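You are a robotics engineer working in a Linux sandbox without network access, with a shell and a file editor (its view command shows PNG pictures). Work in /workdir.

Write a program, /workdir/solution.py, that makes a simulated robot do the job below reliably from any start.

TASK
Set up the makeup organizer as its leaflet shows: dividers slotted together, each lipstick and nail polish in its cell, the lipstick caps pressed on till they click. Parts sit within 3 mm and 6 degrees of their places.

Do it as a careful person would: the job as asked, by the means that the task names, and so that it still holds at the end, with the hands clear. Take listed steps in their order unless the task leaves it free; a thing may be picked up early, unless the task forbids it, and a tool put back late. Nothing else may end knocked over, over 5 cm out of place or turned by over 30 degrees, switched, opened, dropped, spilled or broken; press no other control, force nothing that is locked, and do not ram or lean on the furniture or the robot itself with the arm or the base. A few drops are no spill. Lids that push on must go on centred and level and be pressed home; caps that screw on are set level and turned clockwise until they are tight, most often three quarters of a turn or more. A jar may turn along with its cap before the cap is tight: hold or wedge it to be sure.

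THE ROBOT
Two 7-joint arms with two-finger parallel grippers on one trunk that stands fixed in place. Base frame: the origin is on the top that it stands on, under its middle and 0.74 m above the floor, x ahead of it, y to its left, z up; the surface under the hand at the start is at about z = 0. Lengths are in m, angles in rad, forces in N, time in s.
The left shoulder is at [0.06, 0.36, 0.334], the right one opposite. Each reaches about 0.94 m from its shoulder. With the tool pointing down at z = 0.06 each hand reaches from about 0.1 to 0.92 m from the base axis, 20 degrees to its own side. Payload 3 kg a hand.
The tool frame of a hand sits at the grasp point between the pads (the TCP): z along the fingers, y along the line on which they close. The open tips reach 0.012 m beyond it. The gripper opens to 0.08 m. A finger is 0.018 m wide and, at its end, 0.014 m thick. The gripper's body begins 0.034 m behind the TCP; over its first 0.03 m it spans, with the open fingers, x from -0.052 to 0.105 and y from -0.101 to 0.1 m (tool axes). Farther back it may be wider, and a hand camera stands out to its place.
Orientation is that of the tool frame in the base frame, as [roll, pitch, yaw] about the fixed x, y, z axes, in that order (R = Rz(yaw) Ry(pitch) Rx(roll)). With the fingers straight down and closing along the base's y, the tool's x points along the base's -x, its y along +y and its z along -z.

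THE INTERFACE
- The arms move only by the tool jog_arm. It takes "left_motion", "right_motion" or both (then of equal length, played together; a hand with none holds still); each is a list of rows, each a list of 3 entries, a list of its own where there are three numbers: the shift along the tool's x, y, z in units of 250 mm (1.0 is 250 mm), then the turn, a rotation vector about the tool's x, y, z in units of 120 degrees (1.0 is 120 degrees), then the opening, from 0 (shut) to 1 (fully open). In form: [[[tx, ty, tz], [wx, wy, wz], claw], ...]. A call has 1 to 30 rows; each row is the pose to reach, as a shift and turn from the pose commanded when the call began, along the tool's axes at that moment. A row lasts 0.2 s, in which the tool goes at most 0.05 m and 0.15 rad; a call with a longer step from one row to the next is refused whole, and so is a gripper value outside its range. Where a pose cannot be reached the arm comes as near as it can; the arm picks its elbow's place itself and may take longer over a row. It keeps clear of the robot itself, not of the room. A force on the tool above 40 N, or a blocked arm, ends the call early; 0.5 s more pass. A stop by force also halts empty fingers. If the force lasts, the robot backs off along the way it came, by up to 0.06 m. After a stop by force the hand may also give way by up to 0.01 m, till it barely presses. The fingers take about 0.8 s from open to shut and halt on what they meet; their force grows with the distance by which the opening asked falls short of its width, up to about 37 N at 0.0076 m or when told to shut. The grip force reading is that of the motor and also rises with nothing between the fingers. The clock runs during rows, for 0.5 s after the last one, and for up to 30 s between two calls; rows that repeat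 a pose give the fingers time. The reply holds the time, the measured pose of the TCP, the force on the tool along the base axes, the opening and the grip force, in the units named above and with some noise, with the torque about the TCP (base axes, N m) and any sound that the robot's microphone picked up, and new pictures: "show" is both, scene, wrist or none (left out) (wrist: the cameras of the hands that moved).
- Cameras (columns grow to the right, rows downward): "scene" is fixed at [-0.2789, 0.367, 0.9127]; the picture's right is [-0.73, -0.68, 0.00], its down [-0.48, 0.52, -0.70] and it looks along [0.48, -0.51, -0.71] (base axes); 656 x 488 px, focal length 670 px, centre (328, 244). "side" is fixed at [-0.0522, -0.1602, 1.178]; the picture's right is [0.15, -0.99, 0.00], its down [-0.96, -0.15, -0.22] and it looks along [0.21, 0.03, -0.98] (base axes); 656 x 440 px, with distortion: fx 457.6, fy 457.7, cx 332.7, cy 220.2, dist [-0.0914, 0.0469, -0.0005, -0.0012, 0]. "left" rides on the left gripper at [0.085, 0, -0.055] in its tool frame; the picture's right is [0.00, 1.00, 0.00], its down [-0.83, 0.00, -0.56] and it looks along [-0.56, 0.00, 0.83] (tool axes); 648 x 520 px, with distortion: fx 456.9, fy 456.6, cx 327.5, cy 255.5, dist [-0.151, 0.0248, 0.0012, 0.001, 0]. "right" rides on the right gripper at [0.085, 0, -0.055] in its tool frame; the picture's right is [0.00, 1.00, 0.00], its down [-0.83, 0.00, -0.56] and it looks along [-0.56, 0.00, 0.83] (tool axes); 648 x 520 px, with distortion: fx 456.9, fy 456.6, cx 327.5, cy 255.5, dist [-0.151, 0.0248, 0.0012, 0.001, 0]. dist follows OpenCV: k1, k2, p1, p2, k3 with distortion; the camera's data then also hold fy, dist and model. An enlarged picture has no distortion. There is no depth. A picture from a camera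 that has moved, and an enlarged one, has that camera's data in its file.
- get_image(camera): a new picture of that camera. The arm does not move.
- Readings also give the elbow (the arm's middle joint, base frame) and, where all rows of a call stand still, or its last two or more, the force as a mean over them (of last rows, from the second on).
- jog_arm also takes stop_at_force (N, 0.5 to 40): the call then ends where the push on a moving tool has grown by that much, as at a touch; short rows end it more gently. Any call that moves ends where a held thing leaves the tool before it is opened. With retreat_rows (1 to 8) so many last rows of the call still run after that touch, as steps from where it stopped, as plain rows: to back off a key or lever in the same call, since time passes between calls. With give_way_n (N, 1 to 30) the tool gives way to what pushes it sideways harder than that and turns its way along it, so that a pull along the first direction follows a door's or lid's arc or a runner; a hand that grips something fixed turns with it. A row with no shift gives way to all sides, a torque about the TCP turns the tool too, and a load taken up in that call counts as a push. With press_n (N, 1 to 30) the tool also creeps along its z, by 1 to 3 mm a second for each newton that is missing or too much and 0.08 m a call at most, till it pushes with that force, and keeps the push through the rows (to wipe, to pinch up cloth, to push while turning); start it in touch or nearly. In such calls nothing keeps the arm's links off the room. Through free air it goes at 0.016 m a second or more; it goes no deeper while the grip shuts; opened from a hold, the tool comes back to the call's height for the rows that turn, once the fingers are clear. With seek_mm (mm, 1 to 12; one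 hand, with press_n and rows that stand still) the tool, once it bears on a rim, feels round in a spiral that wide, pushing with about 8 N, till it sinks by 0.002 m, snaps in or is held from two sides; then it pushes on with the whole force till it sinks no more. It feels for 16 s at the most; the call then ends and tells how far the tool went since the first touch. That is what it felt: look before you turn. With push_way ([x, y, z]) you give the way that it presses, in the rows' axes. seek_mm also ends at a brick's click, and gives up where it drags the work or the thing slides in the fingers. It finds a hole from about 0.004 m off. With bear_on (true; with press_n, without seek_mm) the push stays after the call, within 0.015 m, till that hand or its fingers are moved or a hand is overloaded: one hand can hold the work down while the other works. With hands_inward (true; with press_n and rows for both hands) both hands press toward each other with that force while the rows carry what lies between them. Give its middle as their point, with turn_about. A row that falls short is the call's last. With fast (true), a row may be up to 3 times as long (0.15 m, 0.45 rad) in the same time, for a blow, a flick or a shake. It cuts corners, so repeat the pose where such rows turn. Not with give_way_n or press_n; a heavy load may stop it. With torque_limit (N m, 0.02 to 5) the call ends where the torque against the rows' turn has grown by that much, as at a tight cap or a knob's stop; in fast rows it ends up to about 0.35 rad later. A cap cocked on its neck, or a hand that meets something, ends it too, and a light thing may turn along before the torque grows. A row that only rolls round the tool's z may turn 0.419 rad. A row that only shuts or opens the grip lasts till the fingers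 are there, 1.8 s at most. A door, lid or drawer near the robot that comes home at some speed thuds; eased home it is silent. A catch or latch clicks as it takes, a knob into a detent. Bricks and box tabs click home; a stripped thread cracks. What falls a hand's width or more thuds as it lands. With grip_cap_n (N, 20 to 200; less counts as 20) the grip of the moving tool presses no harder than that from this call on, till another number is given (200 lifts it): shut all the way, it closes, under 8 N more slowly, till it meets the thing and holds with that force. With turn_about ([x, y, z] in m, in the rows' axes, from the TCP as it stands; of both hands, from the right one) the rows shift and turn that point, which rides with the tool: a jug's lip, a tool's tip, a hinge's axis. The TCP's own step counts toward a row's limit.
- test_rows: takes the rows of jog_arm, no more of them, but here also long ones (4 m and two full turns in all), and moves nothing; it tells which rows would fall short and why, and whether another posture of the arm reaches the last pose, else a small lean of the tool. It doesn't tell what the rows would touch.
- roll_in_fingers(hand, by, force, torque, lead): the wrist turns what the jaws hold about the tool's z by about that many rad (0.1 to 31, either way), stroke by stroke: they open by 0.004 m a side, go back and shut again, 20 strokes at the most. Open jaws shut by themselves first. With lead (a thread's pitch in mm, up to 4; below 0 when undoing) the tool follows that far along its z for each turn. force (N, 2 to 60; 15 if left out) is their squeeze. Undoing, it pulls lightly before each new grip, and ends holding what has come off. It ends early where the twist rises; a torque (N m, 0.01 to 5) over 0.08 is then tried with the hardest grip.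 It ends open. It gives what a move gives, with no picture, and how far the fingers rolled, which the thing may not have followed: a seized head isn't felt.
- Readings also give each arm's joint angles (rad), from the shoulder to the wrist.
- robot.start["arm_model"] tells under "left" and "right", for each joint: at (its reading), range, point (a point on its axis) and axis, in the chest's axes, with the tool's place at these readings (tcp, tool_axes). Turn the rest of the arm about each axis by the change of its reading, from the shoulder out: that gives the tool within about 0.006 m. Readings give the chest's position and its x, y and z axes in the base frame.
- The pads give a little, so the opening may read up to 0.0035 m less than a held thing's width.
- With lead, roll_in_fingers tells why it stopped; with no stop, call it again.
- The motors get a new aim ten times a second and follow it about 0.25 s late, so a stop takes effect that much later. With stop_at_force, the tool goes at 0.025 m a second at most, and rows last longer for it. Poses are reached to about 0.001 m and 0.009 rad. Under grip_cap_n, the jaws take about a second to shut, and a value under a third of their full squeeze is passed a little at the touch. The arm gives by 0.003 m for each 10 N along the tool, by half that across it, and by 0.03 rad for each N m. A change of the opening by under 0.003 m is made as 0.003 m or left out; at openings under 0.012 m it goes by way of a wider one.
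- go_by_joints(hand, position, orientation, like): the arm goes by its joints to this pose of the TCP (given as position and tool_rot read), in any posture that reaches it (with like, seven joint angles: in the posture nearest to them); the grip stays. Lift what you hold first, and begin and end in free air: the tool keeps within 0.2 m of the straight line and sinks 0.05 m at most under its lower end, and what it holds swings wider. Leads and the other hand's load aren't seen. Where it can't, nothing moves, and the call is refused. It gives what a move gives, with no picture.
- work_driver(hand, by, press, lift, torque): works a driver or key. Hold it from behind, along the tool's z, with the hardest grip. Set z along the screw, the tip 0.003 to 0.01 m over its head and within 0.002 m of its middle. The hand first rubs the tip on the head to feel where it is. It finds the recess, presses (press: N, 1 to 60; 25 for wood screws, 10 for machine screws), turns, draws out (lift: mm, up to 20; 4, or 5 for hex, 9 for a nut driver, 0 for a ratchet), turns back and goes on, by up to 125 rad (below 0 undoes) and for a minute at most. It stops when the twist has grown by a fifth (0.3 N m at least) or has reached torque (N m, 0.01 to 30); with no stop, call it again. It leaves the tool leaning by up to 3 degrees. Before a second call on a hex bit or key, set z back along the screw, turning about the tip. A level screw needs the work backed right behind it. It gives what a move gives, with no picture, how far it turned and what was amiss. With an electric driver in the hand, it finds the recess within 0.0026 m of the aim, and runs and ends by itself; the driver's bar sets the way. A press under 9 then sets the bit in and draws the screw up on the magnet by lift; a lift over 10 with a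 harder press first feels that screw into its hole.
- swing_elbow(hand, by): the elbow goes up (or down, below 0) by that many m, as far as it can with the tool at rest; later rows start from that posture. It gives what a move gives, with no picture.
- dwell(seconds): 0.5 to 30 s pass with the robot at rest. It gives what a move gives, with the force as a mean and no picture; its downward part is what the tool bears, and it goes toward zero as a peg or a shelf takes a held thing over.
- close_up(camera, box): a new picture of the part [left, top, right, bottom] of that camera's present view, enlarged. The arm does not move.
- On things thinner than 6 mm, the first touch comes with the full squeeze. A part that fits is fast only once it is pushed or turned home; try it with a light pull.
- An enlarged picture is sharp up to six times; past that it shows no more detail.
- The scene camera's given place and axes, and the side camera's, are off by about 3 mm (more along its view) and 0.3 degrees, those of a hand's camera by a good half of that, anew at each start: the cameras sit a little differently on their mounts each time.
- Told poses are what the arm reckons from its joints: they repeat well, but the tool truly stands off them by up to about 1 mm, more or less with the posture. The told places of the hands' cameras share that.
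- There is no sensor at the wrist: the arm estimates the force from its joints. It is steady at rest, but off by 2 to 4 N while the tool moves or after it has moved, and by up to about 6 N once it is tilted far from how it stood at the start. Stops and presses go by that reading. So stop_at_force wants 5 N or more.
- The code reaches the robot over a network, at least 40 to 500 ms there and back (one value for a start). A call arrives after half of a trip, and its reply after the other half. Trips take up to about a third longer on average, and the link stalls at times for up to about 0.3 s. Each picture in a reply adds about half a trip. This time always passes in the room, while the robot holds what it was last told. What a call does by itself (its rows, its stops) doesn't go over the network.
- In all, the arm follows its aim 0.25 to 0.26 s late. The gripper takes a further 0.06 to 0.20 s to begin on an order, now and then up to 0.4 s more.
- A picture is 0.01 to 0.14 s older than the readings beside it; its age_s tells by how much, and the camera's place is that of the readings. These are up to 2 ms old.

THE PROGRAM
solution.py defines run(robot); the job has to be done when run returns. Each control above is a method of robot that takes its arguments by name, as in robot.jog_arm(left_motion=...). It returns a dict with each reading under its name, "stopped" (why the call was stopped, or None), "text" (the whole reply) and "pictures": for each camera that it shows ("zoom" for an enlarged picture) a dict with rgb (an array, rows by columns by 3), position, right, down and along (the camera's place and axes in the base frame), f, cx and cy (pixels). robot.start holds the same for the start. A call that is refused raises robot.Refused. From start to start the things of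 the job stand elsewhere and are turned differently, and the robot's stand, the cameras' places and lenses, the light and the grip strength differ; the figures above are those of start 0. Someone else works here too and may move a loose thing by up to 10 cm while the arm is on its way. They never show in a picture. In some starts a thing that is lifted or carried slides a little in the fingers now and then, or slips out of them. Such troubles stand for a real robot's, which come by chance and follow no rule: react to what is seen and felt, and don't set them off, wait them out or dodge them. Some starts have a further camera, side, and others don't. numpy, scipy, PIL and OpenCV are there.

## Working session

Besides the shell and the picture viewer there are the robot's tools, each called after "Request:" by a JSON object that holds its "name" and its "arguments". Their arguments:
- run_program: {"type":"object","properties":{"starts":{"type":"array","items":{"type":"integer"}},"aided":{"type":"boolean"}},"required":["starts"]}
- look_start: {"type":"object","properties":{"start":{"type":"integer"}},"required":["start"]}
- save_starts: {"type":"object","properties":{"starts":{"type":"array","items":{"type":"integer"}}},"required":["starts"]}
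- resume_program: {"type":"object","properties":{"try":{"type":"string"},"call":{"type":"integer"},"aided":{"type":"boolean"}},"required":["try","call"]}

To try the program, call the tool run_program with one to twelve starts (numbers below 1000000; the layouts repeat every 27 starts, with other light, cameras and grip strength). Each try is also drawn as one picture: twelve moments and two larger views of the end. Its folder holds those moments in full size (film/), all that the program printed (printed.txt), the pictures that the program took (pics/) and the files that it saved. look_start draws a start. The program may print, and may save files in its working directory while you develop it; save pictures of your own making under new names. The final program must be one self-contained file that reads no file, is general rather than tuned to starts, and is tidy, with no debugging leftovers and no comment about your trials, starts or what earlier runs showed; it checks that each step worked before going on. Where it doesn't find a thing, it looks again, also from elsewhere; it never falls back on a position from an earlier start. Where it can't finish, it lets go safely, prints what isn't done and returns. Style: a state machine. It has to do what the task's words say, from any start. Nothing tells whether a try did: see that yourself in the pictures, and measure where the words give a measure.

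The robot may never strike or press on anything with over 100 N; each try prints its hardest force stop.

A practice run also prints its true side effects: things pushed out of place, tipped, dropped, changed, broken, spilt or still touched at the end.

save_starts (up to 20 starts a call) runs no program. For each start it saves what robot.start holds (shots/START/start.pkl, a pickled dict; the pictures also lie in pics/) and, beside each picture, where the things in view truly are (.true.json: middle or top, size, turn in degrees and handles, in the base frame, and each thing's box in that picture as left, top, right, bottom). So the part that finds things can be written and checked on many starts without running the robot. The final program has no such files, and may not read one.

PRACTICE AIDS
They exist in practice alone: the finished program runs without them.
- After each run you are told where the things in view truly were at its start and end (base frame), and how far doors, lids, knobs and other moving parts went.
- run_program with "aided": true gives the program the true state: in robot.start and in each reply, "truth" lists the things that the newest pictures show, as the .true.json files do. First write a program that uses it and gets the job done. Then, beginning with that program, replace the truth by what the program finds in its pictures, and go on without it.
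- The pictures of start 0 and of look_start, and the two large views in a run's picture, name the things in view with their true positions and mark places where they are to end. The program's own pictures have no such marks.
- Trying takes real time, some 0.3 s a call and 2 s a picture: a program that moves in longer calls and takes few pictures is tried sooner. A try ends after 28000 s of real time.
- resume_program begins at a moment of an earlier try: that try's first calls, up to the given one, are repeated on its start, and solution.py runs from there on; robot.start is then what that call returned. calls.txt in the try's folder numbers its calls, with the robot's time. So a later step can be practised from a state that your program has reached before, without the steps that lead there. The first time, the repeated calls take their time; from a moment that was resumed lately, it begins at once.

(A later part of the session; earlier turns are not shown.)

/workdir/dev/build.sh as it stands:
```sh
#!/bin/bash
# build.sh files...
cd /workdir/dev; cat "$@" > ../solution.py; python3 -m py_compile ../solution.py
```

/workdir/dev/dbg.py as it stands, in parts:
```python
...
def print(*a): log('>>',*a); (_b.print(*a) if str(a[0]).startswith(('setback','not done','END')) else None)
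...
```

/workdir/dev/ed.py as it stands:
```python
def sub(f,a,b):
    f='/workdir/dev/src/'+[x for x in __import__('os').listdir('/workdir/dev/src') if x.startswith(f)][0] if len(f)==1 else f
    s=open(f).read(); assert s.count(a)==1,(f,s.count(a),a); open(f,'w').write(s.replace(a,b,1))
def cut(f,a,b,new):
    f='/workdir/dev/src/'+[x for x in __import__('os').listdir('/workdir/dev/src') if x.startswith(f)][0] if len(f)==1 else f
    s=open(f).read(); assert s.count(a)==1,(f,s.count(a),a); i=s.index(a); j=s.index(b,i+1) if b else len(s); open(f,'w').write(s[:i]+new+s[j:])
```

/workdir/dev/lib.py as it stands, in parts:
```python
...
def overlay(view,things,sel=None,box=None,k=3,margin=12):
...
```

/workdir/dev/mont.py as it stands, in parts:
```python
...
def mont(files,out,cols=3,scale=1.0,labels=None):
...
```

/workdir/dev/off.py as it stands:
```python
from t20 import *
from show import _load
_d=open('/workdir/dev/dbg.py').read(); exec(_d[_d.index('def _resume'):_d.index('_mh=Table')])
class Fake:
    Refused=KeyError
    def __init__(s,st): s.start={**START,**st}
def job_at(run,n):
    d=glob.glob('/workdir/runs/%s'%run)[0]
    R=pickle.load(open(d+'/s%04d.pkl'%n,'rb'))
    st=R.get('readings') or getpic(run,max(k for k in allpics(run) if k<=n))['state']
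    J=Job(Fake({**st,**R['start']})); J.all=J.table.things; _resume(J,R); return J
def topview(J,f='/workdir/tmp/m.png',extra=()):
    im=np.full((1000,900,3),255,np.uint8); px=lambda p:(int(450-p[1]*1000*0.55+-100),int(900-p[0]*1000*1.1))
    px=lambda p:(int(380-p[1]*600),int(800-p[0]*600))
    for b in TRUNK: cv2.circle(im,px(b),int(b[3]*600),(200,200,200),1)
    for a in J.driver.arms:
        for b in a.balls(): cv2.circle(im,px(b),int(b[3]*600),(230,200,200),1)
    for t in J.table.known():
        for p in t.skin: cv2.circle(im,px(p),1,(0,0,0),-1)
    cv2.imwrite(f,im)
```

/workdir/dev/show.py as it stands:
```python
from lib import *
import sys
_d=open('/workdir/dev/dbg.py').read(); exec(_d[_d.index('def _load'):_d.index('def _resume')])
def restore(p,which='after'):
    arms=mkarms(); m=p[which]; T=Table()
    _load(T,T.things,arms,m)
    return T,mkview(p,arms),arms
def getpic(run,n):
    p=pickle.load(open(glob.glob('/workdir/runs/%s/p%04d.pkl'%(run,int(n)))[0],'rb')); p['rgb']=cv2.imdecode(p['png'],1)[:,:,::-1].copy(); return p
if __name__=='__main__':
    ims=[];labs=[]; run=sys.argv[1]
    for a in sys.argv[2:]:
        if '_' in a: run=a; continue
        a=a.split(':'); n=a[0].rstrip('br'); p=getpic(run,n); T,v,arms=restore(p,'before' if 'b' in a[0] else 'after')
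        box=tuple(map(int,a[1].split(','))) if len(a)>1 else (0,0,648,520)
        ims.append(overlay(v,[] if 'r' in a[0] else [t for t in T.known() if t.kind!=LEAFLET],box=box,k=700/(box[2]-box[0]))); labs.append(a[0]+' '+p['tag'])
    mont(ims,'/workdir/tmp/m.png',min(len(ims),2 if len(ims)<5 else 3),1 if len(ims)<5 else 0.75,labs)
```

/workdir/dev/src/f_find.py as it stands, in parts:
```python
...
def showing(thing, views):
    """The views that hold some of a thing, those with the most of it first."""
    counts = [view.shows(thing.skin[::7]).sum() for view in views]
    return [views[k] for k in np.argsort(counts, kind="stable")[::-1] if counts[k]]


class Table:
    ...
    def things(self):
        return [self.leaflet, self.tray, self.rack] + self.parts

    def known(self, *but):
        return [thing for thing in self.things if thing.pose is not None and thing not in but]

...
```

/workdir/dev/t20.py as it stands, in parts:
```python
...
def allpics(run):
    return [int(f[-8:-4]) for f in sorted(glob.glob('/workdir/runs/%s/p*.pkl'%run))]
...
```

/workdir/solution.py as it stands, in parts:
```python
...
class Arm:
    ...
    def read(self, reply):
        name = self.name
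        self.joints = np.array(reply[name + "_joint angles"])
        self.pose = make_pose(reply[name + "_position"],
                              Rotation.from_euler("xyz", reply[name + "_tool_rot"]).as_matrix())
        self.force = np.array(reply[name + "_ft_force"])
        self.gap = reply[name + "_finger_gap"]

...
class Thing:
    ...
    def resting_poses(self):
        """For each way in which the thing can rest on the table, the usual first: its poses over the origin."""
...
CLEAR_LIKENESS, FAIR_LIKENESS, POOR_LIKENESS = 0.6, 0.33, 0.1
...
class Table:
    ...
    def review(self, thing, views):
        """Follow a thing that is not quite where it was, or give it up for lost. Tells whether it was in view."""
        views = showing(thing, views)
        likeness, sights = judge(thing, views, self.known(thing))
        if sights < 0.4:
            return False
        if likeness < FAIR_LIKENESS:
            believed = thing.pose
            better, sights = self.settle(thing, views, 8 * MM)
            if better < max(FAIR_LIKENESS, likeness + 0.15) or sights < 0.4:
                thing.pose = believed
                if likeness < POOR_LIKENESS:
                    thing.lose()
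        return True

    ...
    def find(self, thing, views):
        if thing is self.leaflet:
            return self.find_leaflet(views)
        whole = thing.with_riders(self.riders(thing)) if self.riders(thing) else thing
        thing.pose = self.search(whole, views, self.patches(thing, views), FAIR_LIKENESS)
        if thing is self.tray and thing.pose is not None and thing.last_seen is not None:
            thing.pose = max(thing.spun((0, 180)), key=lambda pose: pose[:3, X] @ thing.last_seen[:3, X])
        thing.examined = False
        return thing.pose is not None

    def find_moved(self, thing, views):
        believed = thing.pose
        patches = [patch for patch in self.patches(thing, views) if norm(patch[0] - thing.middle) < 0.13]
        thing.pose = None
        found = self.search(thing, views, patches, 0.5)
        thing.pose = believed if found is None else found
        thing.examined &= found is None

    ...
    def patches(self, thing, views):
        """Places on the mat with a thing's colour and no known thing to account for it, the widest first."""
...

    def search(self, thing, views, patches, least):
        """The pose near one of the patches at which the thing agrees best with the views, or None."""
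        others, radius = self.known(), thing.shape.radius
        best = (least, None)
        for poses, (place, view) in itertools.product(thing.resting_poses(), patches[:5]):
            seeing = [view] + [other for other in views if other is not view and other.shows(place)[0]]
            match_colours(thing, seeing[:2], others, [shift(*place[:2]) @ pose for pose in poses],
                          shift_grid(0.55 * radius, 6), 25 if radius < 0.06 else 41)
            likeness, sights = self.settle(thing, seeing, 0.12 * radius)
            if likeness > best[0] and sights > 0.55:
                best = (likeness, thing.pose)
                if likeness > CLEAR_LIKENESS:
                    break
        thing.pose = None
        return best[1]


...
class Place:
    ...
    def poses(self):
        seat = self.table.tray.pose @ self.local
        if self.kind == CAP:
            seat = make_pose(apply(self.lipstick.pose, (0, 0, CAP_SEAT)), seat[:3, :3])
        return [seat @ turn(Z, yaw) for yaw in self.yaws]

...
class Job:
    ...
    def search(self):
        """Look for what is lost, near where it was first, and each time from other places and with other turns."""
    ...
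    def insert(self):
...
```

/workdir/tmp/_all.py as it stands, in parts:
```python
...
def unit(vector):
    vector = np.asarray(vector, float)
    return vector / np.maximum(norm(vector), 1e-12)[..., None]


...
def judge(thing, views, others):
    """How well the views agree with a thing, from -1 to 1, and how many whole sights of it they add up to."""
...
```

```bash
cd /workdir/dev; cat > /tmp/a.py <<'EOF'
from t20 import *
run='026_start35'; prev=None
for n in allpics(run):
    if n>380: break
    p=getpic(run,n); t=p['after']['things'][3+4+4+3]
    s=None if t[1] is None else (round(t[1][2,2],1),(t[1][:3,3]*1e3).round(0).tolist())
    if s!=prev: print(n,p['tag'],s,[x['centre'] for x in p['truth'] if x['name']=='purple lipstick'])
    prev=s
EOF
export OMP_NUM_THREADS=1; ./py /tmp/a.py
```

```text
23 survey (np.float64(1.0), [391.0, 75.0, 0.0]) [[0.392, 0.071, 0.033]]
317 insert (np.float64(0.0), [382.0, 66.0, 12.0]) [[0.392, 0.071, 0.033]]
375 approach (np.float64(1.0), [391.0, 71.0, -0.0]) [[0.392, 0.071, 0.033]]
```

```bash
cd /workdir/dev; cat > /tmp/a.py <<'EOF'
from t20 import *
run='026_start35'
p=getpic(run,317); T,v,arms=restore(p,'before'); t=T.things[14]
print(t.name,judge(t,showing(t,[v]),T.known(t)),unit(v.eye-t.middle))
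a=overlay(v,T.known(T.leaflet),box=(0,0,648,520),k=1.05)
T,v,arms=restore(p,'after'); t=T.things[14]
print(t.name,judge(t,showing(t,[v]),T.known(t)))
b=overlay(v,T.known(T.leaflet),box=(0,0,648,520),k=1.05)
mont([a,b],'/workdir/tmp/m.png',2,1,['before','after'])
EOF
export OMP_NUM_THREADS=1; ./py /tmp/a.py
```

```text
purple lipstick (np.float64(0.4687563021800348), np.float64(0.33653846153846156)) [-0.772 -0.377  0.511]
purple lipstick (np.float64(0.8718940978609782), np.float64(0.5743440233236151))
```

View /workdir/tmp/m.png

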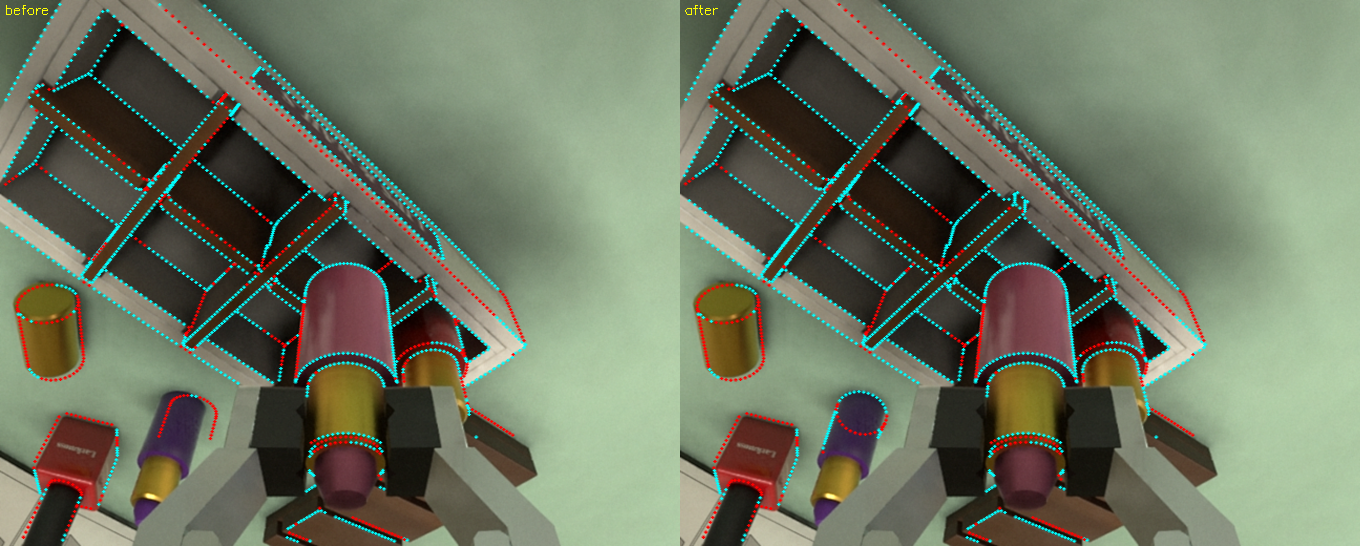

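```bash
cd /workdir/dev; cat > /tmp/e.py <<'EOF'
from ed import *
sub('f','''        if sights < 0.4:
            return False
        if likeness < FAIR_LIKENESS:
''','''        if sights < 0.4:
            return sights > 0.1 and likeness > FAIR_LIKENESS
        if likeness < FAIR_LIKENESS:
''')
sub('f','''self.search(whole, views, self.patches(thing, views), FAIR_LIKENESS)''','''self.search(whole, thing.resting_poses(), views, self.patches(thing, views), FAIR_LIKENESS)''')
sub('f','''        thing.pose = None
        found = self.search(thing, views, patches, 0.5)
''','''        ways = [poses for poses in thing.resting_poses() if (poses[0][Z, Z] > 0.5) == thing.stands]
        thing.pose = None
        found = self.search(thing, ways, views, patches, 0.5)
''')
sub('f','def search(self, thing, views, patches, least):','def search(self, thing, ways, views, patches, least):')
sub('f','itertools.product(thing.resting_poses(), patches[:5])','itertools.product(ways, patches[:5])')
EOF
python3 - <<'EOF'
import sys; sys.path.insert(0,'/workdir/dev'); exec(open('/tmp/e.py').read())
EOF
./build.sh src/*.py dbg.py; python3 -c "import ast;ast.parse(open('/workdir/solution.py').read())"; cat t34.py | head -70; df -h /workdir | tail -1
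```

```text
# teleport the rest of the job from a saved state; optional random re-placement of one cap
from off import *
import multiprocessing as mp
def play(J,verbose=False,stop=None):
    T=J.table; out=[]
    for step in range(40):
        place=next((p for p in J.places if not p.is_done()),None)
        if place is None or (stop and stop()): return True,out
        placed=[p.occupant() for p in J.places]; things=[p for p in place.parts if p in T.parts and p not in placed]
        t0=time.time()
        try: pick,pl=J.next_pick(things,place)
        except Setback as e: return False,out+[str(e)]
        th=pick.grasp.thing; arm=pick.reach.arm; P=J.planner(); J.picks[th]+=1
        put=pl and P.put_in(arm,pick.grasp,pl)
        if put:
            th.put_on(T.tray,pl.nearest_pose(th))
            if pl.kind==CAP: T.parts.remove(th); pl.lipstick.become(CAPPED)
            if verbose or pick.cost>4: out.append('%s %.1f'%(th.name[-8:],pick.cost))
        else:
            use,put=P.put_aside(arm,pick.grasp,pl)
            if put is None: return False,out+['no put']
            th.put_on(None,put.pose@pick.grasp.hold)
            out.append('%s%s %s w%.0f c%.1f/%.1f u%.1f up%.0f (%.0fs)'%('EARLY/CLEAR '*(pl is None),th.name[-8:],arm.name[0],pick.grasp.width*1e3,pick.cost,put.cost,use,th.pose[2,2],time.time()-t0))
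    return False,out+['endless']
def first_state(run):
    for f in sorted(glob.glob('/workdir/runs/%s/s*.pkl'%run)):
        R=pickle.load(open(f,'rb'))
        if R['state']=='approach': return int(f[-8:-4])
def whole(run):
    J=job_at(run,first_state(run))
    for p in J.table.parts: p.examined=True
    if J.table.high[0]==0.69: J.table.high[0]=J.table.leaflet.skin[:,0].max()+0.05
    t0=time.time(); ok,out=play(J); return run,ok,'%.0fs'%(time.time()-t0),out
if __name__=='__main__':
    with mp.Pool(2) as P:
        for r in P.imap(whole,sys.argv[1:]): print(*r,flush=True)
/dev/vda        252G   14G   68G  17% /
```

Request:
{"name": "run_program", "arguments": {"starts": [54,55,57,59,62,64,68,69,70,72,73,75], "aided": true}}

```text
start 54: the program ran to its end; ended at 1674 s after 939 calls; force stops 0; side effects: none; picture: runs/027_start54/film.png
truly, at the start (base frame, m): makeup organizer middle [0.223, -0.211, 0.017], turned 176.0 degrees; long divider middle [0.37, 0.174, 0.022], turned -90.0 degrees; short divider middle [0.33, 0.174, 0.022], turned -90.0 degrees; short divider middle [0.29, 0.174, 0.022], turned -90.0 degrees; short divider middle [0.25, 0.174, 0.022], turned -90.0 degrees; red lipstick middle [0.301, -0.115, 0.033], turned 129.0 degrees; red nail polish middle [0.393, -0.152, 0.036], turned -4.0 degrees; pink lipstick middle [0.553, -0.507, 0.033], turned 6.0 degrees; pink nail polish middle [0.22, -0.526, 0.036], turned 25.0 degrees; orange lipstick middle [0.094, -0.17, 0.033], turned -32.0 degrees; orange nail polish middle [0.332, -0.471, 0.036], turned -71.0 degrees; purple lipstick middle [0.374, -0.276, 0.033], turned -32.0 degrees; purple nail polish middle [0.284, -0.346, 0.036], turned 152.0 degrees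; lipstick cap middle [0.303, 0.005, 0.012], turned -3.0 degrees; lipstick cap middle [0.357, -0.082, 0.012], turned -132.0 degrees; lipstick cap middle [0.356, -0.332, 0.012], turned -12.0 degrees
truly, at the end (base frame, m): makeup organizer middle [0.222, -0.211, 0.017], turned 176.0 degrees; long divider middle [0.222, -0.207, 0.024], turned -4.0 degrees; short divider middle [0.222, -0.211, 0.024], turned -94.0 degrees; short divider middle [0.262, -0.214, 0.024], turned -94.0 degrees; short divider middle [0.182, -0.208, 0.024], turned -94.0 degrees; red lipstick middle [0.284, -0.195, 0.043], turned 21.0 degrees; red nail polish middle [0.281, -0.231, 0.046], turned -95.0 degrees; pink lipstick middle [0.244, -0.192, 0.043], turned 62.0 degrees; pink nail polish middle [0.241, -0.228, 0.046], turned -3.0 degrees; orange lipstick middle [0.205, -0.19, 0.043], turned -37.0 degrees; orange nail polish middle [0.201, -0.225, 0.046], turned 176.0 degrees; purple lipstick middle [0.164, -0.187, 0.043], turned -96.0 degrees; purple nail polish middle [0.161, -0.222, 0.046], turned -94.0 degrees; lipstick cap middle [0.244, -0.192, 0.063], turned 48.0 degrees; lipstick cap middle [0.164, -0.187, 0.063], turned 36.0 degrees; lipstick cap middle [0.284, -0.195, 0.063], turned 42.0 degrees
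setback: the lipstick cap did not go in
setback: the lipstick cap did not go in
END t=1674 real=2204 setbacks=2

start 55: the program ran to its end; ended at 1541 s after 880 calls; force stops 0; side effects: none; picture: runs/027_start55/film.png
truly, at the start (base frame, m): makeup organizer middle [0.232, -0.134, 0.017], turned -9.0 degrees; long divider middle [0.4, 0.158, 0.022], turned -127.0 degrees; short divider middle [0.368, 0.182, 0.022], turned -127.0 degrees; short divider middle [0.336, 0.206, 0.022], turned -127.0 degrees; short divider middle [0.303, 0.23, 0.022], turned -127.0 degrees; red lipstick middle [0.552, -0.437, 0.033], turned -24.0 degrees; red nail polish middle [0.388, -0.28, 0.036], turned -120.0 degrees; pink lipstick middle [0.177, 0.076, 0.033], turned -46.0 degrees; pink nail polish middle [0.257, -0.015, 0.036], turned -42.0 degrees; orange lipstick middle [0.303, -0.236, 0.033], turned -138.0 degrees; orange nail polish middle [0.438, -0.074, 0.036], turned -99.0 degrees; purple lipstick middle [0.404, -0.015, 0.033], turned -27.0 degrees; purple nail polish middle [0.42, -0.444, 0.036], turned 166.0 degrees; lipstick cap middle [0.21, -0.33, 0.012], turned 80.0 degrees; lipstick cap middle [0.302, -0.418, 0.012], turned 13.0 degrees; lipstick cap middle [0.072, -0.117, 0.012], turned 18.0 degrees
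truly, at the end (base frame, m): makeup organizer middle [0.231, -0.134, 0.017], turned -9.0 degrees; long divider middle [0.23, -0.137, 0.024], turned -8.0 degrees; short divider middle [0.231, -0.134, 0.024], turned 82.0 degrees; short divider middle [0.27, -0.139, 0.024], turned 81.0 degrees; short divider middle [0.191, -0.128, 0.024], turned 81.0 degrees; red lipstick middle [0.169, -0.144, 0.043], turned 58.0 degrees; red nail polish middle [0.174, -0.109, 0.046], turned -99.0 degrees; pink lipstick middle [0.208, -0.151, 0.043], turned -24.0 degrees; pink nail polish middle [0.213, -0.115, 0.046], turned -8.0 degrees; orange lipstick middle [0.248, -0.156, 0.043], turned -86.0 degrees; orange nail polish middle [0.254, -0.121, 0.046], turned 81.0 degrees; purple lipstick middle [0.287, -0.162, 0.043], turned -65.0 degrees; purple nail polish middle [0.293, -0.127, 0.046], turned -98.0 degrees; lipstick cap middle [0.208, -0.151, 0.063], turned -43.0 degrees; lipstick cap middle [0.248, -0.156, 0.063], turned -145.0 degrees; lipstick cap middle [0.287, -0.162, 0.063], turned 23.0 degrees
setback: the right arm found no way
setback: the lipstick cap is not where it was
setback: the lipstick cap did not go in
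setback: the lipstick cap did not go in
END t=1541 real=1948 setbacks=4

start 57: the program ran to its end; ended at 1620 s after 926 calls; force stops 0; side effects: none; picture: runs/027_start57/film.png
truly, at the start (base frame, m): makeup organizer middle [0.288, -0.088, 0.017], turned -63.0 degrees; long divider middle [0.428, 0.22, 0.022], turned -118.0 degrees; short divider middle [0.393, 0.239, 0.022], turned -118.0 degrees; short divider middle [0.357, 0.258, 0.022], turned -118.0 degrees; short divider middle [0.322, 0.277, 0.022], turned -118.0 degrees; red lipstick middle [0.487, 0.043, 0.033], turned -20.0 degrees; red nail polish middle [0.309, -0.282, 0.036], turned -169.0 degrees; pink lipstick middle [0.139, 0.001, 0.033], turned -70.0 degrees; pink nail polish middle [0.267, -0.356, 0.036], turned 97.0 degrees; orange lipstick middle [0.42, -0.102, 0.033], turned 140.0 degrees; orange nail polish middle [0.252, -0.421, 0.036], turned 1.0 degrees; purple lipstick middle [0.243, -0.281, 0.033], turned 135.0 degrees; purple nail polish middle [0.413, -0.011, 0.036], turned 169.0 degrees; lipstick cap middle [0.148, 0.073, 0.012], turned 156.0 degrees; lipstick cap middle [0.142, -0.177, 0.012], turned 16.0 degrees; lipstick cap middle [0.078, -0.228, 0.012], turned 139.0 degrees
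truly, at the end (base frame, m): makeup organizer middle [0.287, -0.088, 0.017], turned -63.0 degrees; long divider middle [0.284, -0.089, 0.024], turned 117.0 degrees; short divider middle [0.269, -0.052, 0.024], turned 28.0 degrees; short divider middle [0.288, -0.088, 0.024], turned 27.0 degrees; short divider middle [0.306, -0.123, 0.024], turned 27.0 degrees; red lipstick middle [0.242, -0.044, 0.043], turned -53.0 degrees; red nail polish middle [0.275, -0.027, 0.046], turned 117.0 degrees; pink lipstick middle [0.261, -0.079, 0.043], turned -58.0 degrees; pink nail polish middle [0.293, -0.063, 0.046], turned 117.0 degrees; orange lipstick middle [0.28, -0.116, 0.043], turned -102.0 degrees; orange nail polish middle [0.31, -0.099, 0.046], turned 27.0 degrees; purple lipstick middle [0.298, -0.151, 0.043], turned 27.0 degrees; purple nail polish middle [0.329, -0.133, 0.046], turned 118.0 degrees; lipstick cap middle [0.28, -0.116, 0.063], turned -34.0 degrees; lipstick cap middle [0.261, -0.079, 0.063], turned -44.0 degrees; lipstick cap middle [0.298, -0.151, 0.063], turned -3.0 degrees
setback: the lipstick cap did not go in
setback: the lipstick cap did not go in
setback: the right arm found no way
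setback: the right arm found no way
setback: the lipstick cap did not go in
setback: the lipstick cap did not go in
END t=1620 real=2126 setbacks=6

start 59: the program ran to its end; ended at 1499 s after 870 calls; force stops 0; side effects: none; picture: runs/027_start59/film.png
truly, at the start (base frame, m): makeup organizer middle [0.322, -0.127, 0.017], turned -85.0 degrees; long divider middle [0.376, 0.137, 0.022], turned -109.0 degrees; short divider middle [0.339, 0.15, 0.022], turned -109.0 degrees; short divider middle [0.301, 0.163, 0.022], turned -109.0 degrees; short divider middle [0.263, 0.176, 0.022], turned -109.0 degrees; red lipstick middle [0.197, -0.313, 0.033], turned -64.0 degrees; red nail polish middle [0.365, -0.416, 0.036], turned 146.0 degrees; pink lipstick middle [0.343, -0.264, 0.033], turned 93.0 degrees; pink nail polish middle [0.281, -0.37, 0.036], turned 97.0 degrees; orange lipstick middle [0.292, -0.279, 0.033], turned 97.0 degrees; orange nail polish middle [0.316, -0.474, 0.036], turned -19.0 degrees; purple lipstick middle [0.126, -0.073, 0.033], turned -126.0 degrees; purple nail polish middle [0.423, -0.483, 0.036], turned 58.0 degrees; lipstick cap middle [0.42, 0.015, 0.012], turned 54.0 degrees; lipstick cap middle [0.195, -0.15, 0.012], turned 89.0 degrees; lipstick cap middle [0.413, -0.238, 0.012], turned 127.0 degrees
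truly, at the end (base frame, m): makeup organizer middle [0.322, -0.127, 0.017], turned -85.0 degrees; long divider middle [0.318, -0.127, 0.024], turned -85.0 degrees; short divider middle [0.325, -0.167, 0.024], turned 5.0 degrees; short divider middle [0.319, -0.087, 0.024], turned 4.0 degrees; short divider middle [0.322, -0.126, 0.024], turned 5.0 degrees; red lipstick middle [0.298, -0.07, 0.043], turned -165.0 degrees; red nail polish middle [0.333, -0.065, 0.046], turned -175.0 degrees; pink lipstick middle [0.301, -0.108, 0.043], turned 23.0 degrees; pink nail polish middle [0.336, -0.105, 0.046], turned 5.0 degrees; orange lipstick middle [0.304, -0.149, 0.043], turned -33.0 degrees; orange nail polish middle [0.339, -0.146, 0.046], turned 6.0 degrees; purple lipstick middle [0.307, -0.187, 0.043], turned -32.0 degrees; purple nail polish middle [0.343, -0.185, 0.046], turned 94.0 degrees; lipstick cap middle [0.301, -0.108, 0.063], turned -26.0 degrees; lipstick cap middle [0.307, -0.187, 0.063], turned -26.0 degrees; lipstick cap middle [0.298, -0.07, 0.063], turned 38.0 degrees
setback: the lipstick cap did not go in
END t=1499 real=1935 setbacks=1

start 62: the program ran to its end; ended at 1797 s after 865 calls; force stops 0; side effects: none; picture: runs/027_start62/film.png
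truly, at the start (base frame, m): makeup organizer middle [0.283, 0.03, 0.017], turned -86.0 degrees; long divider middle [0.419, 0.204, 0.022], turned -82.0 degrees; short divider middle [0.379, 0.199, 0.022], turned -82.0 degrees; short divider middle [0.34, 0.193, 0.022], turned -82.0 degrees; short divider middle [0.3, 0.187, 0.022], turned -82.0 degrees; red lipstick middle [0.269, -0.342, 0.033], turned -158.0 degrees; red nail polish middle [0.458, 0.054, 0.036], turned -58.0 degrees; pink lipstick middle [0.459, -0.055, 0.033], turned 87.0 degrees; pink nail polish middle [0.257, -0.16, 0.036], turned -97.0 degrees; orange lipstick middle [0.21, -0.325, 0.033], turned -20.0 degrees; orange nail polish middle [0.387, -0.241, 0.036], turned -76.0 degrees; purple lipstick middle [0.392, 0.071, 0.033], turned 91.0 degrees; purple nail polish middle [0.355, -0.332, 0.036], turned -39.0 degrees; lipstick cap middle [0.209, -0.105, 0.012], turned 94.0 degrees; lipstick cap middle [0.386, -0.004, 0.012], turned -147.0 degrees; lipstick cap middle [0.361, -0.43, 0.012], turned 114.0 degrees
truly, at the end (base frame, m): makeup organizer middle [0.283, 0.03, 0.017], turned -86.0 degrees; long divider middle [0.279, 0.029, 0.024], turned -86.0 degrees; short divider middle [0.28, 0.07, 0.024], turned 4.0 degrees; short divider middle [0.286, -0.01, 0.024], turned 3.0 degrees; short divider middle [0.283, 0.03, 0.024], turned 4.0 degrees; red lipstick middle [0.26, 0.088, 0.043], turned 131.0 degrees; red nail polish middle [0.294, 0.09, 0.046], turned -88.0 degrees; pink lipstick middle [0.262, 0.047, 0.043], turned 150.0 degrees; pink nail polish middle [0.298, 0.051, 0.046], turned -86.0 degrees; orange lipstick middle [0.265, 0.007, 0.043], turned -121.0 degrees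; orange nail polish middle [0.301, 0.011, 0.046], turned -87.0 degrees; purple lipstick middle [0.267, -0.031, 0.043], turned 124.0 degrees; purple nail polish middle [0.303, -0.029, 0.046], turned 3.0 degrees; lipstick cap middle [0.265, 0.007, 0.063], turned 119.0 degrees; lipstick cap middle [0.26, 0.088, 0.063], turned 2.0 degrees; lipstick cap middle [0.262, 0.047, 0.063], turned -103.0 degrees
setback: things near the lipstick cap have moved
END t=1797 real=2057 setbacks=1

start 64: the program ran to its end; ended at 1667 s after 856 calls; force stops 0; side effects: none; picture: runs/027_start64/film.png
truly, at the start (base frame, m): makeup organizer middle [0.337, 0.002, 0.017], turned -89.0 degrees; long divider middle [0.499, 0.233, 0.022], turned -113.0 degrees; short divider middle [0.462, 0.248, 0.022], turned -113.0 degrees; short divider middle [0.425, 0.264, 0.022], turned -113.0 degrees; short divider middle [0.389, 0.279, 0.022], turned -113.0 degrees; red lipstick middle [0.219, -0.333, 0.033], turned 70.0 degrees; red nail polish middle [0.271, 0.161, 0.036], turned -38.0 degrees; pink lipstick middle [0.385, -0.194, 0.033], turned -153.0 degrees; pink nail polish middle [0.277, -0.163, 0.036], turned 3.0 degrees; orange lipstick middle [0.179, -0.09, 0.033], turned 157.0 degrees; orange nail polish middle [0.208, 0.058, 0.036], turned -131.0 degrees; purple lipstick middle [0.403, -0.261, 0.033], turned -9.0 degrees; purple nail polish middle [0.292, -0.263, 0.036], turned -21.0 degrees; lipstick cap middle [0.23, -0.034, 0.012], turned 17.0 degrees; lipstick cap middle [0.428, -0.102, 0.012], turned 28.0 degrees; lipstick cap middle [0.161, -0.147, 0.012], turned 153.0 degrees
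truly, at the end (base frame, m): makeup organizer middle [0.337, 0.001, 0.017], turned -88.0 degrees; long divider middle [0.333, 0.001, 0.024], turned -88.0 degrees; short divider middle [0.338, 0.001, 0.024], turned 1.0 degrees; short divider middle [0.339, -0.039, 0.024], turned 2.0 degrees; short divider middle [0.336, 0.041, 0.024], turned 2.0 degrees; red lipstick middle [0.317, 0.06, 0.043], turned 27.0 degrees; red nail polish middle [0.351, 0.062, 0.046], turned -179.0 degrees; pink lipstick middle [0.316, 0.021, 0.043], turned 148.0 degrees; pink nail polish middle [0.353, 0.022, 0.046], turned 93.0 degrees; orange lipstick middle [0.319, -0.019, 0.043], turned 24.0 degrees; orange nail polish middle [0.354, -0.017, 0.046], turned 92.0 degrees; purple lipstick middle [0.319, -0.059, 0.043], turned 113.0 degrees; purple nail polish middle [0.355, -0.059, 0.046], turned -88.0 degrees; lipstick cap middle [0.319, -0.059, 0.063], turned -34.0 degrees; lipstick cap middle [0.319, -0.019, 0.063], turned -44.0 degrees; lipstick cap middle [0.316, 0.021, 0.063], turned -59.0 degrees
setback: the short divider did not go in
setback: the short divider did not go in
setback: the lipstick cap is not where it was
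END t=1667 real=2128 setbacks=3

start 68: the program ran to its end; ended at 1444 s after 800 calls; force stops 0; side effects: none; picture: runs/027_start68/film.png
truly, at the start (base frame, m): makeup organizer middle [0.255, 0.048, 0.017], turned 89.0 degrees; long divider middle [0.447, 0.204, 0.022], turned -116.0 degrees; short divider middle [0.411, 0.221, 0.022], turned -116.0 degrees; short divider middle [0.375, 0.239, 0.022], turned -116.0 degrees; short divider middle [0.339, 0.257, 0.022], turned -116.0 degrees; red lipstick middle [0.157, -0.165, 0.033], turned -5.0 degrees; red nail polish middle [0.429, -0.014, 0.036], turned 156.0 degrees; pink lipstick middle [0.449, -0.382, 0.033], turned 113.0 degrees; pink nail polish middle [0.294, -0.156, 0.036], turned -55.0 degrees; orange lipstick middle [0.232, -0.317, 0.033], turned -96.0 degrees; orange nail polish middle [0.286, -0.392, 0.036], turned 178.0 degrees; purple lipstick middle [0.292, -0.214, 0.033], turned 49.0 degrees; purple nail polish middle [0.612, -0.304, 0.036], turned 31.0 degrees; lipstick cap middle [0.302, -0.265, 0.012], turned -79.0 degrees; lipstick cap middle [0.371, 0.011, 0.012], turned -150.0 degrees; lipstick cap middle [0.095, -0.117, 0.012], turned 25.0 degrees
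truly, at the end (base frame, m): makeup organizer middle [0.255, 0.048, 0.017], turned 89.0 degrees; long divider middle [0.259, 0.047, 0.024], turned 89.0 degrees; short divider middle [0.254, 0.008, 0.024], turned 178.0 degrees; short divider middle [0.255, 0.048, 0.024], turned 179.0 degrees; short divider middle [0.256, 0.088, 0.024], turned 179.0 degrees; red lipstick middle [0.274, -0.012, 0.043], turned 53.0 degrees; red nail polish middle [0.237, -0.012, 0.046], turned 179.0 degrees; pink lipstick middle [0.274, 0.027, 0.043], turned 172.0 degrees; pink nail polish middle [0.238, 0.029, 0.046], turned -1.0 degrees; orange lipstick middle [0.276, 0.066, 0.043], turned 173.0 degrees; orange nail polish middle [0.239, 0.069, 0.046], turned -1.0 degrees; purple lipstick middle [0.277, 0.107, 0.043], turned 33.0 degrees; purple nail polish middle [0.24, 0.109, 0.046], turned -91.0 degrees; lipstick cap middle [0.274, 0.027, 0.063], turned 58.0 degrees; lipstick cap middle [0.276, 0.066, 0.063], turned 73.0 degrees; lipstick cap middle [0.274, -0.012, 0.063], turned 60.0 degrees
END t=1444 real=1752 setbacks=0

start 69: the program ran to its end; ended at 1590 s after 845 calls; force stops 0; side effects: none; picture: runs/027_start69/film.png
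truly, at the start (base frame, m): makeup organizer middle [0.369, -0.114, 0.017], turned -92.0 degrees; long divider middle [0.353, 0.094, 0.022], turned -73.0 degrees; short divider middle [0.315, 0.082, 0.022], turned -73.0 degrees; short divider middle [0.277, 0.071, 0.022], turned -73.0 degrees; short divider middle [0.238, 0.059, 0.022], turned -73.0 degrees; red lipstick middle [0.249, -0.055, 0.033], turned -15.0 degrees; red nail polish middle [0.351, -0.339, 0.036], turned -85.0 degrees; pink lipstick middle [0.256, -0.103, 0.033], turned -43.0 degrees; pink nail polish middle [0.192, -0.35, 0.036], turned 11.0 degrees; orange lipstick middle [0.285, -0.479, 0.033], turned -125.0 degrees; orange nail polish middle [0.614, -0.295, 0.036], turned 112.0 degrees; purple lipstick middle [0.191, -0.141, 0.033], turned -55.0 degrees; purple nail polish middle [0.288, -0.334, 0.036], turned -37.0 degrees; lipstick cap middle [0.263, -0.228, 0.012], turned 24.0 degrees; lipstick cap middle [0.467, -0.113, 0.012], turned -141.0 degrees; lipstick cap middle [0.115, -0.237, 0.012], turned -140.0 degrees
truly, at the end (base frame, m): makeup organizer middle [0.369, -0.113, 0.017], turned -92.0 degrees; long divider middle [0.365, -0.113, 0.024], turned -92.0 degrees; short divider middle [0.369, -0.114, 0.024], turned -3.0 degrees; short divider middle [0.371, -0.074, 0.024], turned -2.0 degrees; short divider middle [0.367, -0.153, 0.024], turned -2.0 degrees; red lipstick middle [0.351, -0.054, 0.043], turned 121.0 degrees; red nail polish middle [0.388, -0.054, 0.046], turned -93.0 degrees; pink lipstick middle [0.349, -0.092, 0.043], turned -15.0 degrees; pink nail polish middle [0.386, -0.096, 0.046], turned 176.0 degrees; orange lipstick middle [0.348, -0.134,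 0.043], turned -7.0 degrees; orange nail polish middle [0.384, -0.134, 0.046], turned -93.0 degrees; purple lipstick middle [0.347, -0.173, 0.043], turned 153.0 degrees; purple nail polish middle [0.382, -0.175, 0.046], turned -91.0 degrees; lipstick cap middle [0.348, -0.134, 0.063], turned -88.0 degrees; lipstick cap middle [0.351, -0.054, 0.063], turned -44.0 degrees; lipstick cap middle [0.347, -0.173, 0.063], turned -35.0 degrees
END t=1590 real=2023 setbacks=0

start 70: the program ran to its end; ended at 1893 s after 819 calls; force stops 0; side effects: none; picture: runs/027_start70/film.png
truly, at the start (base frame, m): makeup organizer middle [0.207, -0.064, 0.017], turned 16.0 degrees; long divider middle [0.388, 0.183, 0.022], turned -87.0 degrees; short divider middle [0.348, 0.181, 0.022], turned -87.0 degrees; short divider middle [0.308, 0.179, 0.022], turned -87.0 degrees; short divider middle [0.268, 0.177, 0.022], turned -87.0 degrees; red lipstick middle [0.21, -0.163, 0.033], turned -91.0 degrees; red nail polish middle [0.353, -0.33, 0.036], turned 71.0 degrees; pink lipstick middle [0.434, -0.138, 0.033], turned 154.0 degrees; pink nail polish middle [0.29, -0.171, 0.036], turned 178.0 degrees; orange lipstick middle [0.36, -0.424, 0.033], turned -52.0 degrees; orange nail polish middle [0.356, -0.108, 0.036], turned 123.0 degrees; purple lipstick middle [0.367, -0.539, 0.033], turned 139.0 degrees; purple nail polish middle [0.277, -0.257, 0.036], turned -38.0 degrees; lipstick cap middle [0.393, -0.008, 0.012], turned 119.0 degrees; lipstick cap middle [0.428, -0.192, 0.012], turned 101.0 degrees; lipstick cap middle [0.456, -0.402, 0.012], turned -115.0 degrees
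truly, at the end (base frame, m): makeup organizer middle [0.208, -0.063, 0.017], turned 16.0 degrees; long divider middle [0.209, -0.067, 0.024], turned -164.0 degrees; short divider middle [0.209, -0.063, 0.024], turned 106.0 degrees; short divider middle [0.17, -0.074, 0.024], turned 106.0 degrees; short divider middle [0.247, -0.052, 0.024], turned 106.0 degrees; red lipstick middle [0.157, -0.1, 0.043], turned -90.0 degrees; red nail polish middle [0.146, -0.065, 0.046], turned -76.0 degrees; pink lipstick middle [0.194, -0.088, 0.043], turned -130.0 degrees; pink nail polish middle [0.186, -0.054, 0.046], turned 16.0 degrees; orange lipstick middle [0.233, -0.078, 0.043], turned 9.0 degrees; orange nail polish middle [0.224, -0.042, 0.046], turned 106.0 degrees; purple lipstick middle [0.272, -0.066, 0.043], turned -145.0 degrees; purple nail polish middle [0.262, -0.032, 0.046], turned -75.0 degrees; lipstick cap middle [0.194, -0.088, 0.063], turned 30.0 degrees; lipstick cap middle [0.233, -0.078, 0.063], turned -60.0 degrees; lipstick cap middle [0.157, -0.1, 0.063], turned 47.0 degrees
END t=1892 real=2222 setbacks=0

start 72: the program ran to its end; ended at 1538 s after 849 calls; force stops 0; side effects: none; picture: runs/027_start72/film.png
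truly, at the start (base frame, m): makeup organizer middle [0.257, 0.102, 0.017], turned -171.0 degrees; long divider middle [0.424, 0.265, 0.022], turned -72.0 degrees; short divider middle [0.386, 0.253, 0.022], turned -72.0 degrees; short divider middle [0.348, 0.24, 0.022], turned -72.0 degrees; short divider middle [0.31, 0.228, 0.022], turned -72.0 degrees; red lipstick middle [0.431, -0.353, 0.033], turned -14.0 degrees; red nail polish middle [0.212, -0.428, 0.036], turned -174.0 degrees; pink lipstick middle [0.298, -0.318, 0.033], turned -138.0 degrees; pink nail polish middle [0.325, -0.182, 0.036], turned -18.0 degrees; orange lipstick middle [0.327, -0.078, 0.033], turned 103.0 degrees; orange nail polish middle [0.396, 0.079, 0.036], turned -160.0 degrees; purple lipstick middle [0.421, -0.244, 0.033], turned -41.0 degrees; purple nail polish middle [0.57, -0.316, 0.036], turned -64.0 degrees; lipstick cap middle [0.304, -0.01, 0.012], turned 162.0 degrees; lipstick cap middle [0.36, -0.314, 0.012], turned 110.0 degrees; lipstick cap middle [0.449, -0.074, 0.012], turned 37.0 degrees
truly, at the end (base frame, m): makeup organizer middle [0.257, 0.102, 0.017], turned -171.0 degrees; long divider middle [0.257, 0.106, 0.024], turned 9.0 degrees; short divider middle [0.258, 0.103, 0.024], turned -81.0 degrees; short divider middle [0.297, 0.109, 0.024], turned -81.0 degrees; short divider middle [0.218, 0.096, 0.024], turned -81.0 degrees; red lipstick middle [0.312, 0.132, 0.043], turned -20.0 degrees; red nail polish middle [0.319, 0.097, 0.046], turned 99.0 degrees; pink lipstick middle [0.273, 0.126, 0.043], turned -158.0 degrees; pink nail polish middle [0.28, 0.09, 0.046], turned 9.0 degrees; orange lipstick middle [0.234, 0.119, 0.043], turned -22.0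 degrees; orange nail polish middle [0.241, 0.084, 0.046], turned -79.0 degrees; purple lipstick middle [0.195, 0.112, 0.043], turned -136.0 degrees; purple nail polish middle [0.202, 0.077, 0.046], turned 10.0 degrees; lipstick cap middle [0.234, 0.119, 0.063], turned 24.0 degrees; lipstick cap middle [0.312, 0.132, 0.063], turned 54.0 degrees; lipstick cap middle [0.195, 0.112, 0.063], turned -7.0 degrees
END t=1538 real=1920 setbacks=0

start 73: the program ran to its end; ended at 1651 s after 789 calls; force stops 0; side effects: none; picture: runs/027_start73/film.png
truly, at the start (base frame, m): makeup organizer middle [0.276, -0.025, 0.017], turned 147.0 degrees; long divider middle [0.454, 0.131, 0.022], turned -94.0 degrees; short divider middle [0.414, 0.134, 0.022], turned -94.0 degrees; short divider middle [0.374, 0.137, 0.022], turned -94.0 degrees; short divider middle [0.334, 0.14, 0.022], turned -94.0 degrees; red lipstick middle [0.364, -0.281, 0.033], turned -5.0 degrees; red nail polish middle [0.354, -0.159, 0.036], turned -165.0 degrees; pink lipstick middle [0.195, -0.16, 0.033], turned 134.0 degrees; pink nail polish middle [0.569, -0.397, 0.036], turned -96.0 degrees; orange lipstick middle [0.324, -0.498, 0.033], turned -112.0 degrees; orange nail polish middle [0.417, -0.301, 0.036], turned 168.0 degrees; purple lipstick middle [0.193, -0.376, 0.033], turned 68.0 degrees; purple nail polish middle [0.257, -0.155, 0.036], turned -163.0 degrees; lipstick cap middle [0.188, -0.464, 0.012], turned 137.0 degrees; lipstick cap middle [0.413, -0.077, 0.012], turned -88.0 degrees; lipstick cap middle [0.453, -0.007, 0.012], turned 55.0 degrees
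truly, at the end (base frame, m): makeup organizer middle [0.276, -0.025, 0.017], turned 147.0 degrees; long divider middle [0.327, -0.039, 0.035], turned 177.0 degrees; short divider middle [0.414, 0.134, 0.022], turned -94.0 degrees; short divider middle [0.374, 0.137, 0.022], turned -94.0 degrees; short divider middle [0.334, 0.14, 0.022], turned -94.0 degrees; red lipstick middle [0.364, -0.281, 0.033], turned -5.0 degrees; red nail polish middle [0.35, 0.302, 0.036], turned -135.0 degrees; pink lipstick middle [0.195, -0.16, 0.033], turned 134.0 degrees; orange lipstick middle [0.324, -0.498, 0.033], turned -112.0 degrees; orange nail polish middle [0.417, -0.301, 0.036], turned 168.0 degrees; purple lipstick middle [0.193, -0.376, 0.033], turned 68.0 degrees; purple nail polish middle [0.525, 0.276, 0.036], turned -180.0 degrees; lipstick cap middle [0.188, -0.464, 0.012], turned 137.0 degrees; lipstick cap middle [0.413, -0.077, 0.012], turned -88.0 degrees; lipstick cap middle [0.453, -0.007, 0.012], turned 55.0 degrees; lipstick cap middle [0.284, -0.321, 0.012], turned 111.0 degrees
setback: the long divider slipped out of the fingers
setback: the long divider is not where it was
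setback: the hand met something on its way to the long divider
setback: the hand met something on its way to the long divider
setback: the long divider is not where it was
setback: not found: long divider
setback: things near the long divider have moved
setback: things near the long divider have moved
setback: the long divider is not where it was
setback: not found: long divider
setback: not found: long divider
setback: not found: long divider
setback: the long divider is not where it was
setback: the long divider is not where it was
setback: the long divider is not where it was
setback: the long divider is not where it was
setback: the long divider is not where it was
setback: not found: long divider
setback: the long divider is not where it was
setback: not found: long divider
END stopped by dev hook
END t=1650 real=1324 setbacks=20

start 75: the program ran to its end; ended at 1333 s after 806 calls; force stops 0; side effects: none; picture: runs/027_start75/film.png
truly, at the start (base frame, m): makeup organizer middle [0.272, 0.025, 0.017], turned 0.0 degrees; long divider middle [0.376, 0.194, 0.022], turned -75.0 degrees; short divider middle [0.337, 0.183, 0.022], turned -75.0 degrees; short divider middle [0.299, 0.173, 0.022], turned -75.0 degrees; short divider middle [0.26, 0.162, 0.022], turned -75.0 degrees; red lipstick middle [0.369, -0.066, 0.033], turned 2.0 degrees; red nail polish middle [0.335, -0.125, 0.036], turned -114.0 degrees; pink lipstick middle [0.23, -0.082, 0.033], turned 163.0 degrees; pink nail polish middle [0.423, -0.487, 0.036], turned 13.0 degrees; orange lipstick middle [0.285, -0.252, 0.033], turned -9.0 degrees; orange nail polish middle [0.162, -0.427, 0.036], turned 54.0 degrees; purple lipstick middle [0.405, -0.207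, 0.033], turned 58.0 degrees; purple nail polish middle [0.372, -0.381, 0.036], turned -66.0 degrees; lipstick cap middle [0.244, -0.193, 0.012], turned -34.0 degrees; lipstick cap middle [0.259, -0.435, 0.012], turned 14.0 degrees; lipstick cap middle [0.328, -0.502, 0.012], turned 26.0 degrees
truly, at the end (base frame, m): makeup organizer middle [0.273, 0.025, 0.017], turned 0.0 degrees; long divider middle [0.273, 0.021, 0.024], turned 0.0 degrees; short divider middle [0.232, 0.026, 0.024], turned 90.0 degrees; short divider middle [0.313, 0.025, 0.024], turned 90.0 degrees; short divider middle [0.272, 0.026, 0.024], turned 90.0 degrees; red lipstick middle [0.213, 0.007, 0.043], turned 5.0 degrees; red nail polish middle [0.212, 0.042, 0.046], turned -180.0 degrees; pink lipstick middle [0.252, 0.005, 0.043], turned -137.0 degrees; pink nail polish middle [0.253, 0.041, 0.046], turned 90.0 degrees; orange lipstick middle [0.292, 0.006, 0.043], turned 66.0 degrees; orange nail polish middle [0.293, 0.041, 0.046], turned 180.0 degrees; purple lipstick middle [0.333, 0.005, 0.043], turned -107.0 degrees; purple nail polish middle [0.332, 0.041, 0.046], turned 0.0 degrees; lipstick cap middle [0.252, 0.005, 0.063], turned -33.0 degrees; lipstick cap middle [0.292, 0.006, 0.063], turned 58.0 degrees; lipstick cap middle [0.333, 0.005, 0.063], turned 29.0 degrees
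setback: the lipstick cap did not go in
END t=1333 real=1690 setbacks=1
```

```bash
cd /workdir/dev; cp -r src /workdir/tmp/src_027; ./lg 027_start73 70 135 | cut -c1-200 | head -70
```

```text
77 cal left 7 0.77 [0.9 0.5 -2.2](-0.43 -0.08 0.20)
CHOOSE #77 [156s]
APPROACH #77 [156s] long divider left tilt 0
#78 161.6 jog l p[336.2 67.8 195.5] F[-0.4, 0.2, -1.0] gap 22.4/0
80 fit rack s=0.82 d[-0.4 -1.8 -0.8](-0.2)
80 fit long divider s=0.70 d[0.1 -0.2 -0.0](-0.1) vs [-0.1 0.1 -0.2] tilt 0/0
81 fit long divider s=0.72 d[0.1 0.1 0.1](0.0) vs [0.1 0.2 -0.0] tilt 0/0
81 fit rack s=0.82 d[-0.0 -0.0 -0.0](-0.0)
#82 166.8 jog l p[459.0 189.2 121.4] F[-0.6, 1.4, -0.6] gap 22.4/0
#83 171.2 jog l p[458.8 188.9 71.0] F[1.8, 0.9, -0.3] gap 22.4/0
84 fit rack s=0.83 d[-0.0 -0.6 -0.1](-0.2)
84 fit long divider s=0.62 d[0.0 0.5 -0.1](0.2) vs [0.1 -0.2 -0.4] tilt 0/0
85 fit long divider s=0.64 d[0.0 0.2 0.4](0.0) vs [0.1 0.0 0.0] tilt 0/0
#86 174.5 jog l p[458.7 188.9 71.0] F[1.9, 0.9, -0.1] gap 22.4/0
TAKE #86 [174s]
#87 177.8 jog l p[458.6 188.8 35.7] F[-0.1, -0.8, -1.1] gap 22.4/0
#88 179.6 jog l p[458.6 188.8 35.8] F[-0.3, -0.9, -0.9] gap 3.1/36
#89 182.5 jog l p[458.7 189.2 65.8] F[1.1, 0.0, -1.3] gap 3.1/36
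#90 184.3 jog l p[458.5 189.4 120.9] F[0.7, 0.3, -0.9] gap 3.1/36
CARRY #90 [184s]
92 held long divider s=0.60 [-0.2 0.1 -0.1](0.00 0.06 0.15) vs [-0.7 -0.5 -0.8] tilt 0/0
#93 193.3 go_ l p[351.7 -27.6 122.9] F[-0.2, 0.3, -0.7] gap 0.0/26 stopped (left hand): the held thing left the tool; the commanded pose is now the measured one
93 LOST long divider
93 >> setback: the long divider slipped out of the fingers
RECOVER #93 [193s]
CHOOSE #93 [193s]
SEARCH #93 [193s]
103 FOUND long divider [334.2 -22.2 14.0] up [ 0. -0.  1.]  vs [7.2 16.8 -21.0] tilt 0/90
CHOOSE #103 [213s]
APPROACH #103 [213s] long divider left tilt 0
#104 217.7 jog l p[375.2 684.3 349.7] F[0.5, -0.2, -1.3] gap 22.0/0
111 LOST long divider
111 >> setback: the long divider is not where it was
RECOVER #111 [231s]
CHOOSE #111 [231s]
SEARCH #111 [231s]
123 FOUND long divider [326.5 -56.7 14.1] up [0. 0. 1.]  vs [-0.5 -17.7 -20.9] tilt 0/90
CHOOSE #123 [258s]
APPROACH #123 [258s] long divider left tilt 0
#124 262.1 jog l p[375.5 684.7 349.2] F[-1.1, -0.7, -0.8] gap 13.0/0
131 fit long divider s=0.60 d[1.1 -0.0 -0.1](0.0) vs [2.2 -11.3 -21.1] tilt 0/90
132 fit long divider s=0.58 d[-0.1 -0.0 0.0](-0.0) vs [2.1 -11.3 -21.0] tilt 1/90
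132 fit tray s=0.58 d[-0.1 0.3 -0.2](-0.1) vs [-0.1 0.3 -1.0] tilt 0/0
132 fit cap s=0.76 d[-2.0 1.0 0.6](-1.4) vs [-1.9 3.1 -0.1] tilt 90/90
#133 282.6 jog l p[309.5 -49.0 113.4] F[0.4, -0.3, -0.5] gap 13.0/0
#134 286.9 jog l p[309.0 -49.3 62.7] F[-0.1, -0.8, -0.4] gap 13.0/0
135 fit long divider s=0.47 d[2.7 -4.8 0.1](0.1) vs [4.9 -16.1 -21.0] tilt 0/90
```

```bash
cd /workdir/dev; python3 show.py 027_start73 103r 111r 123r 131r
```

```text
(no output)
```

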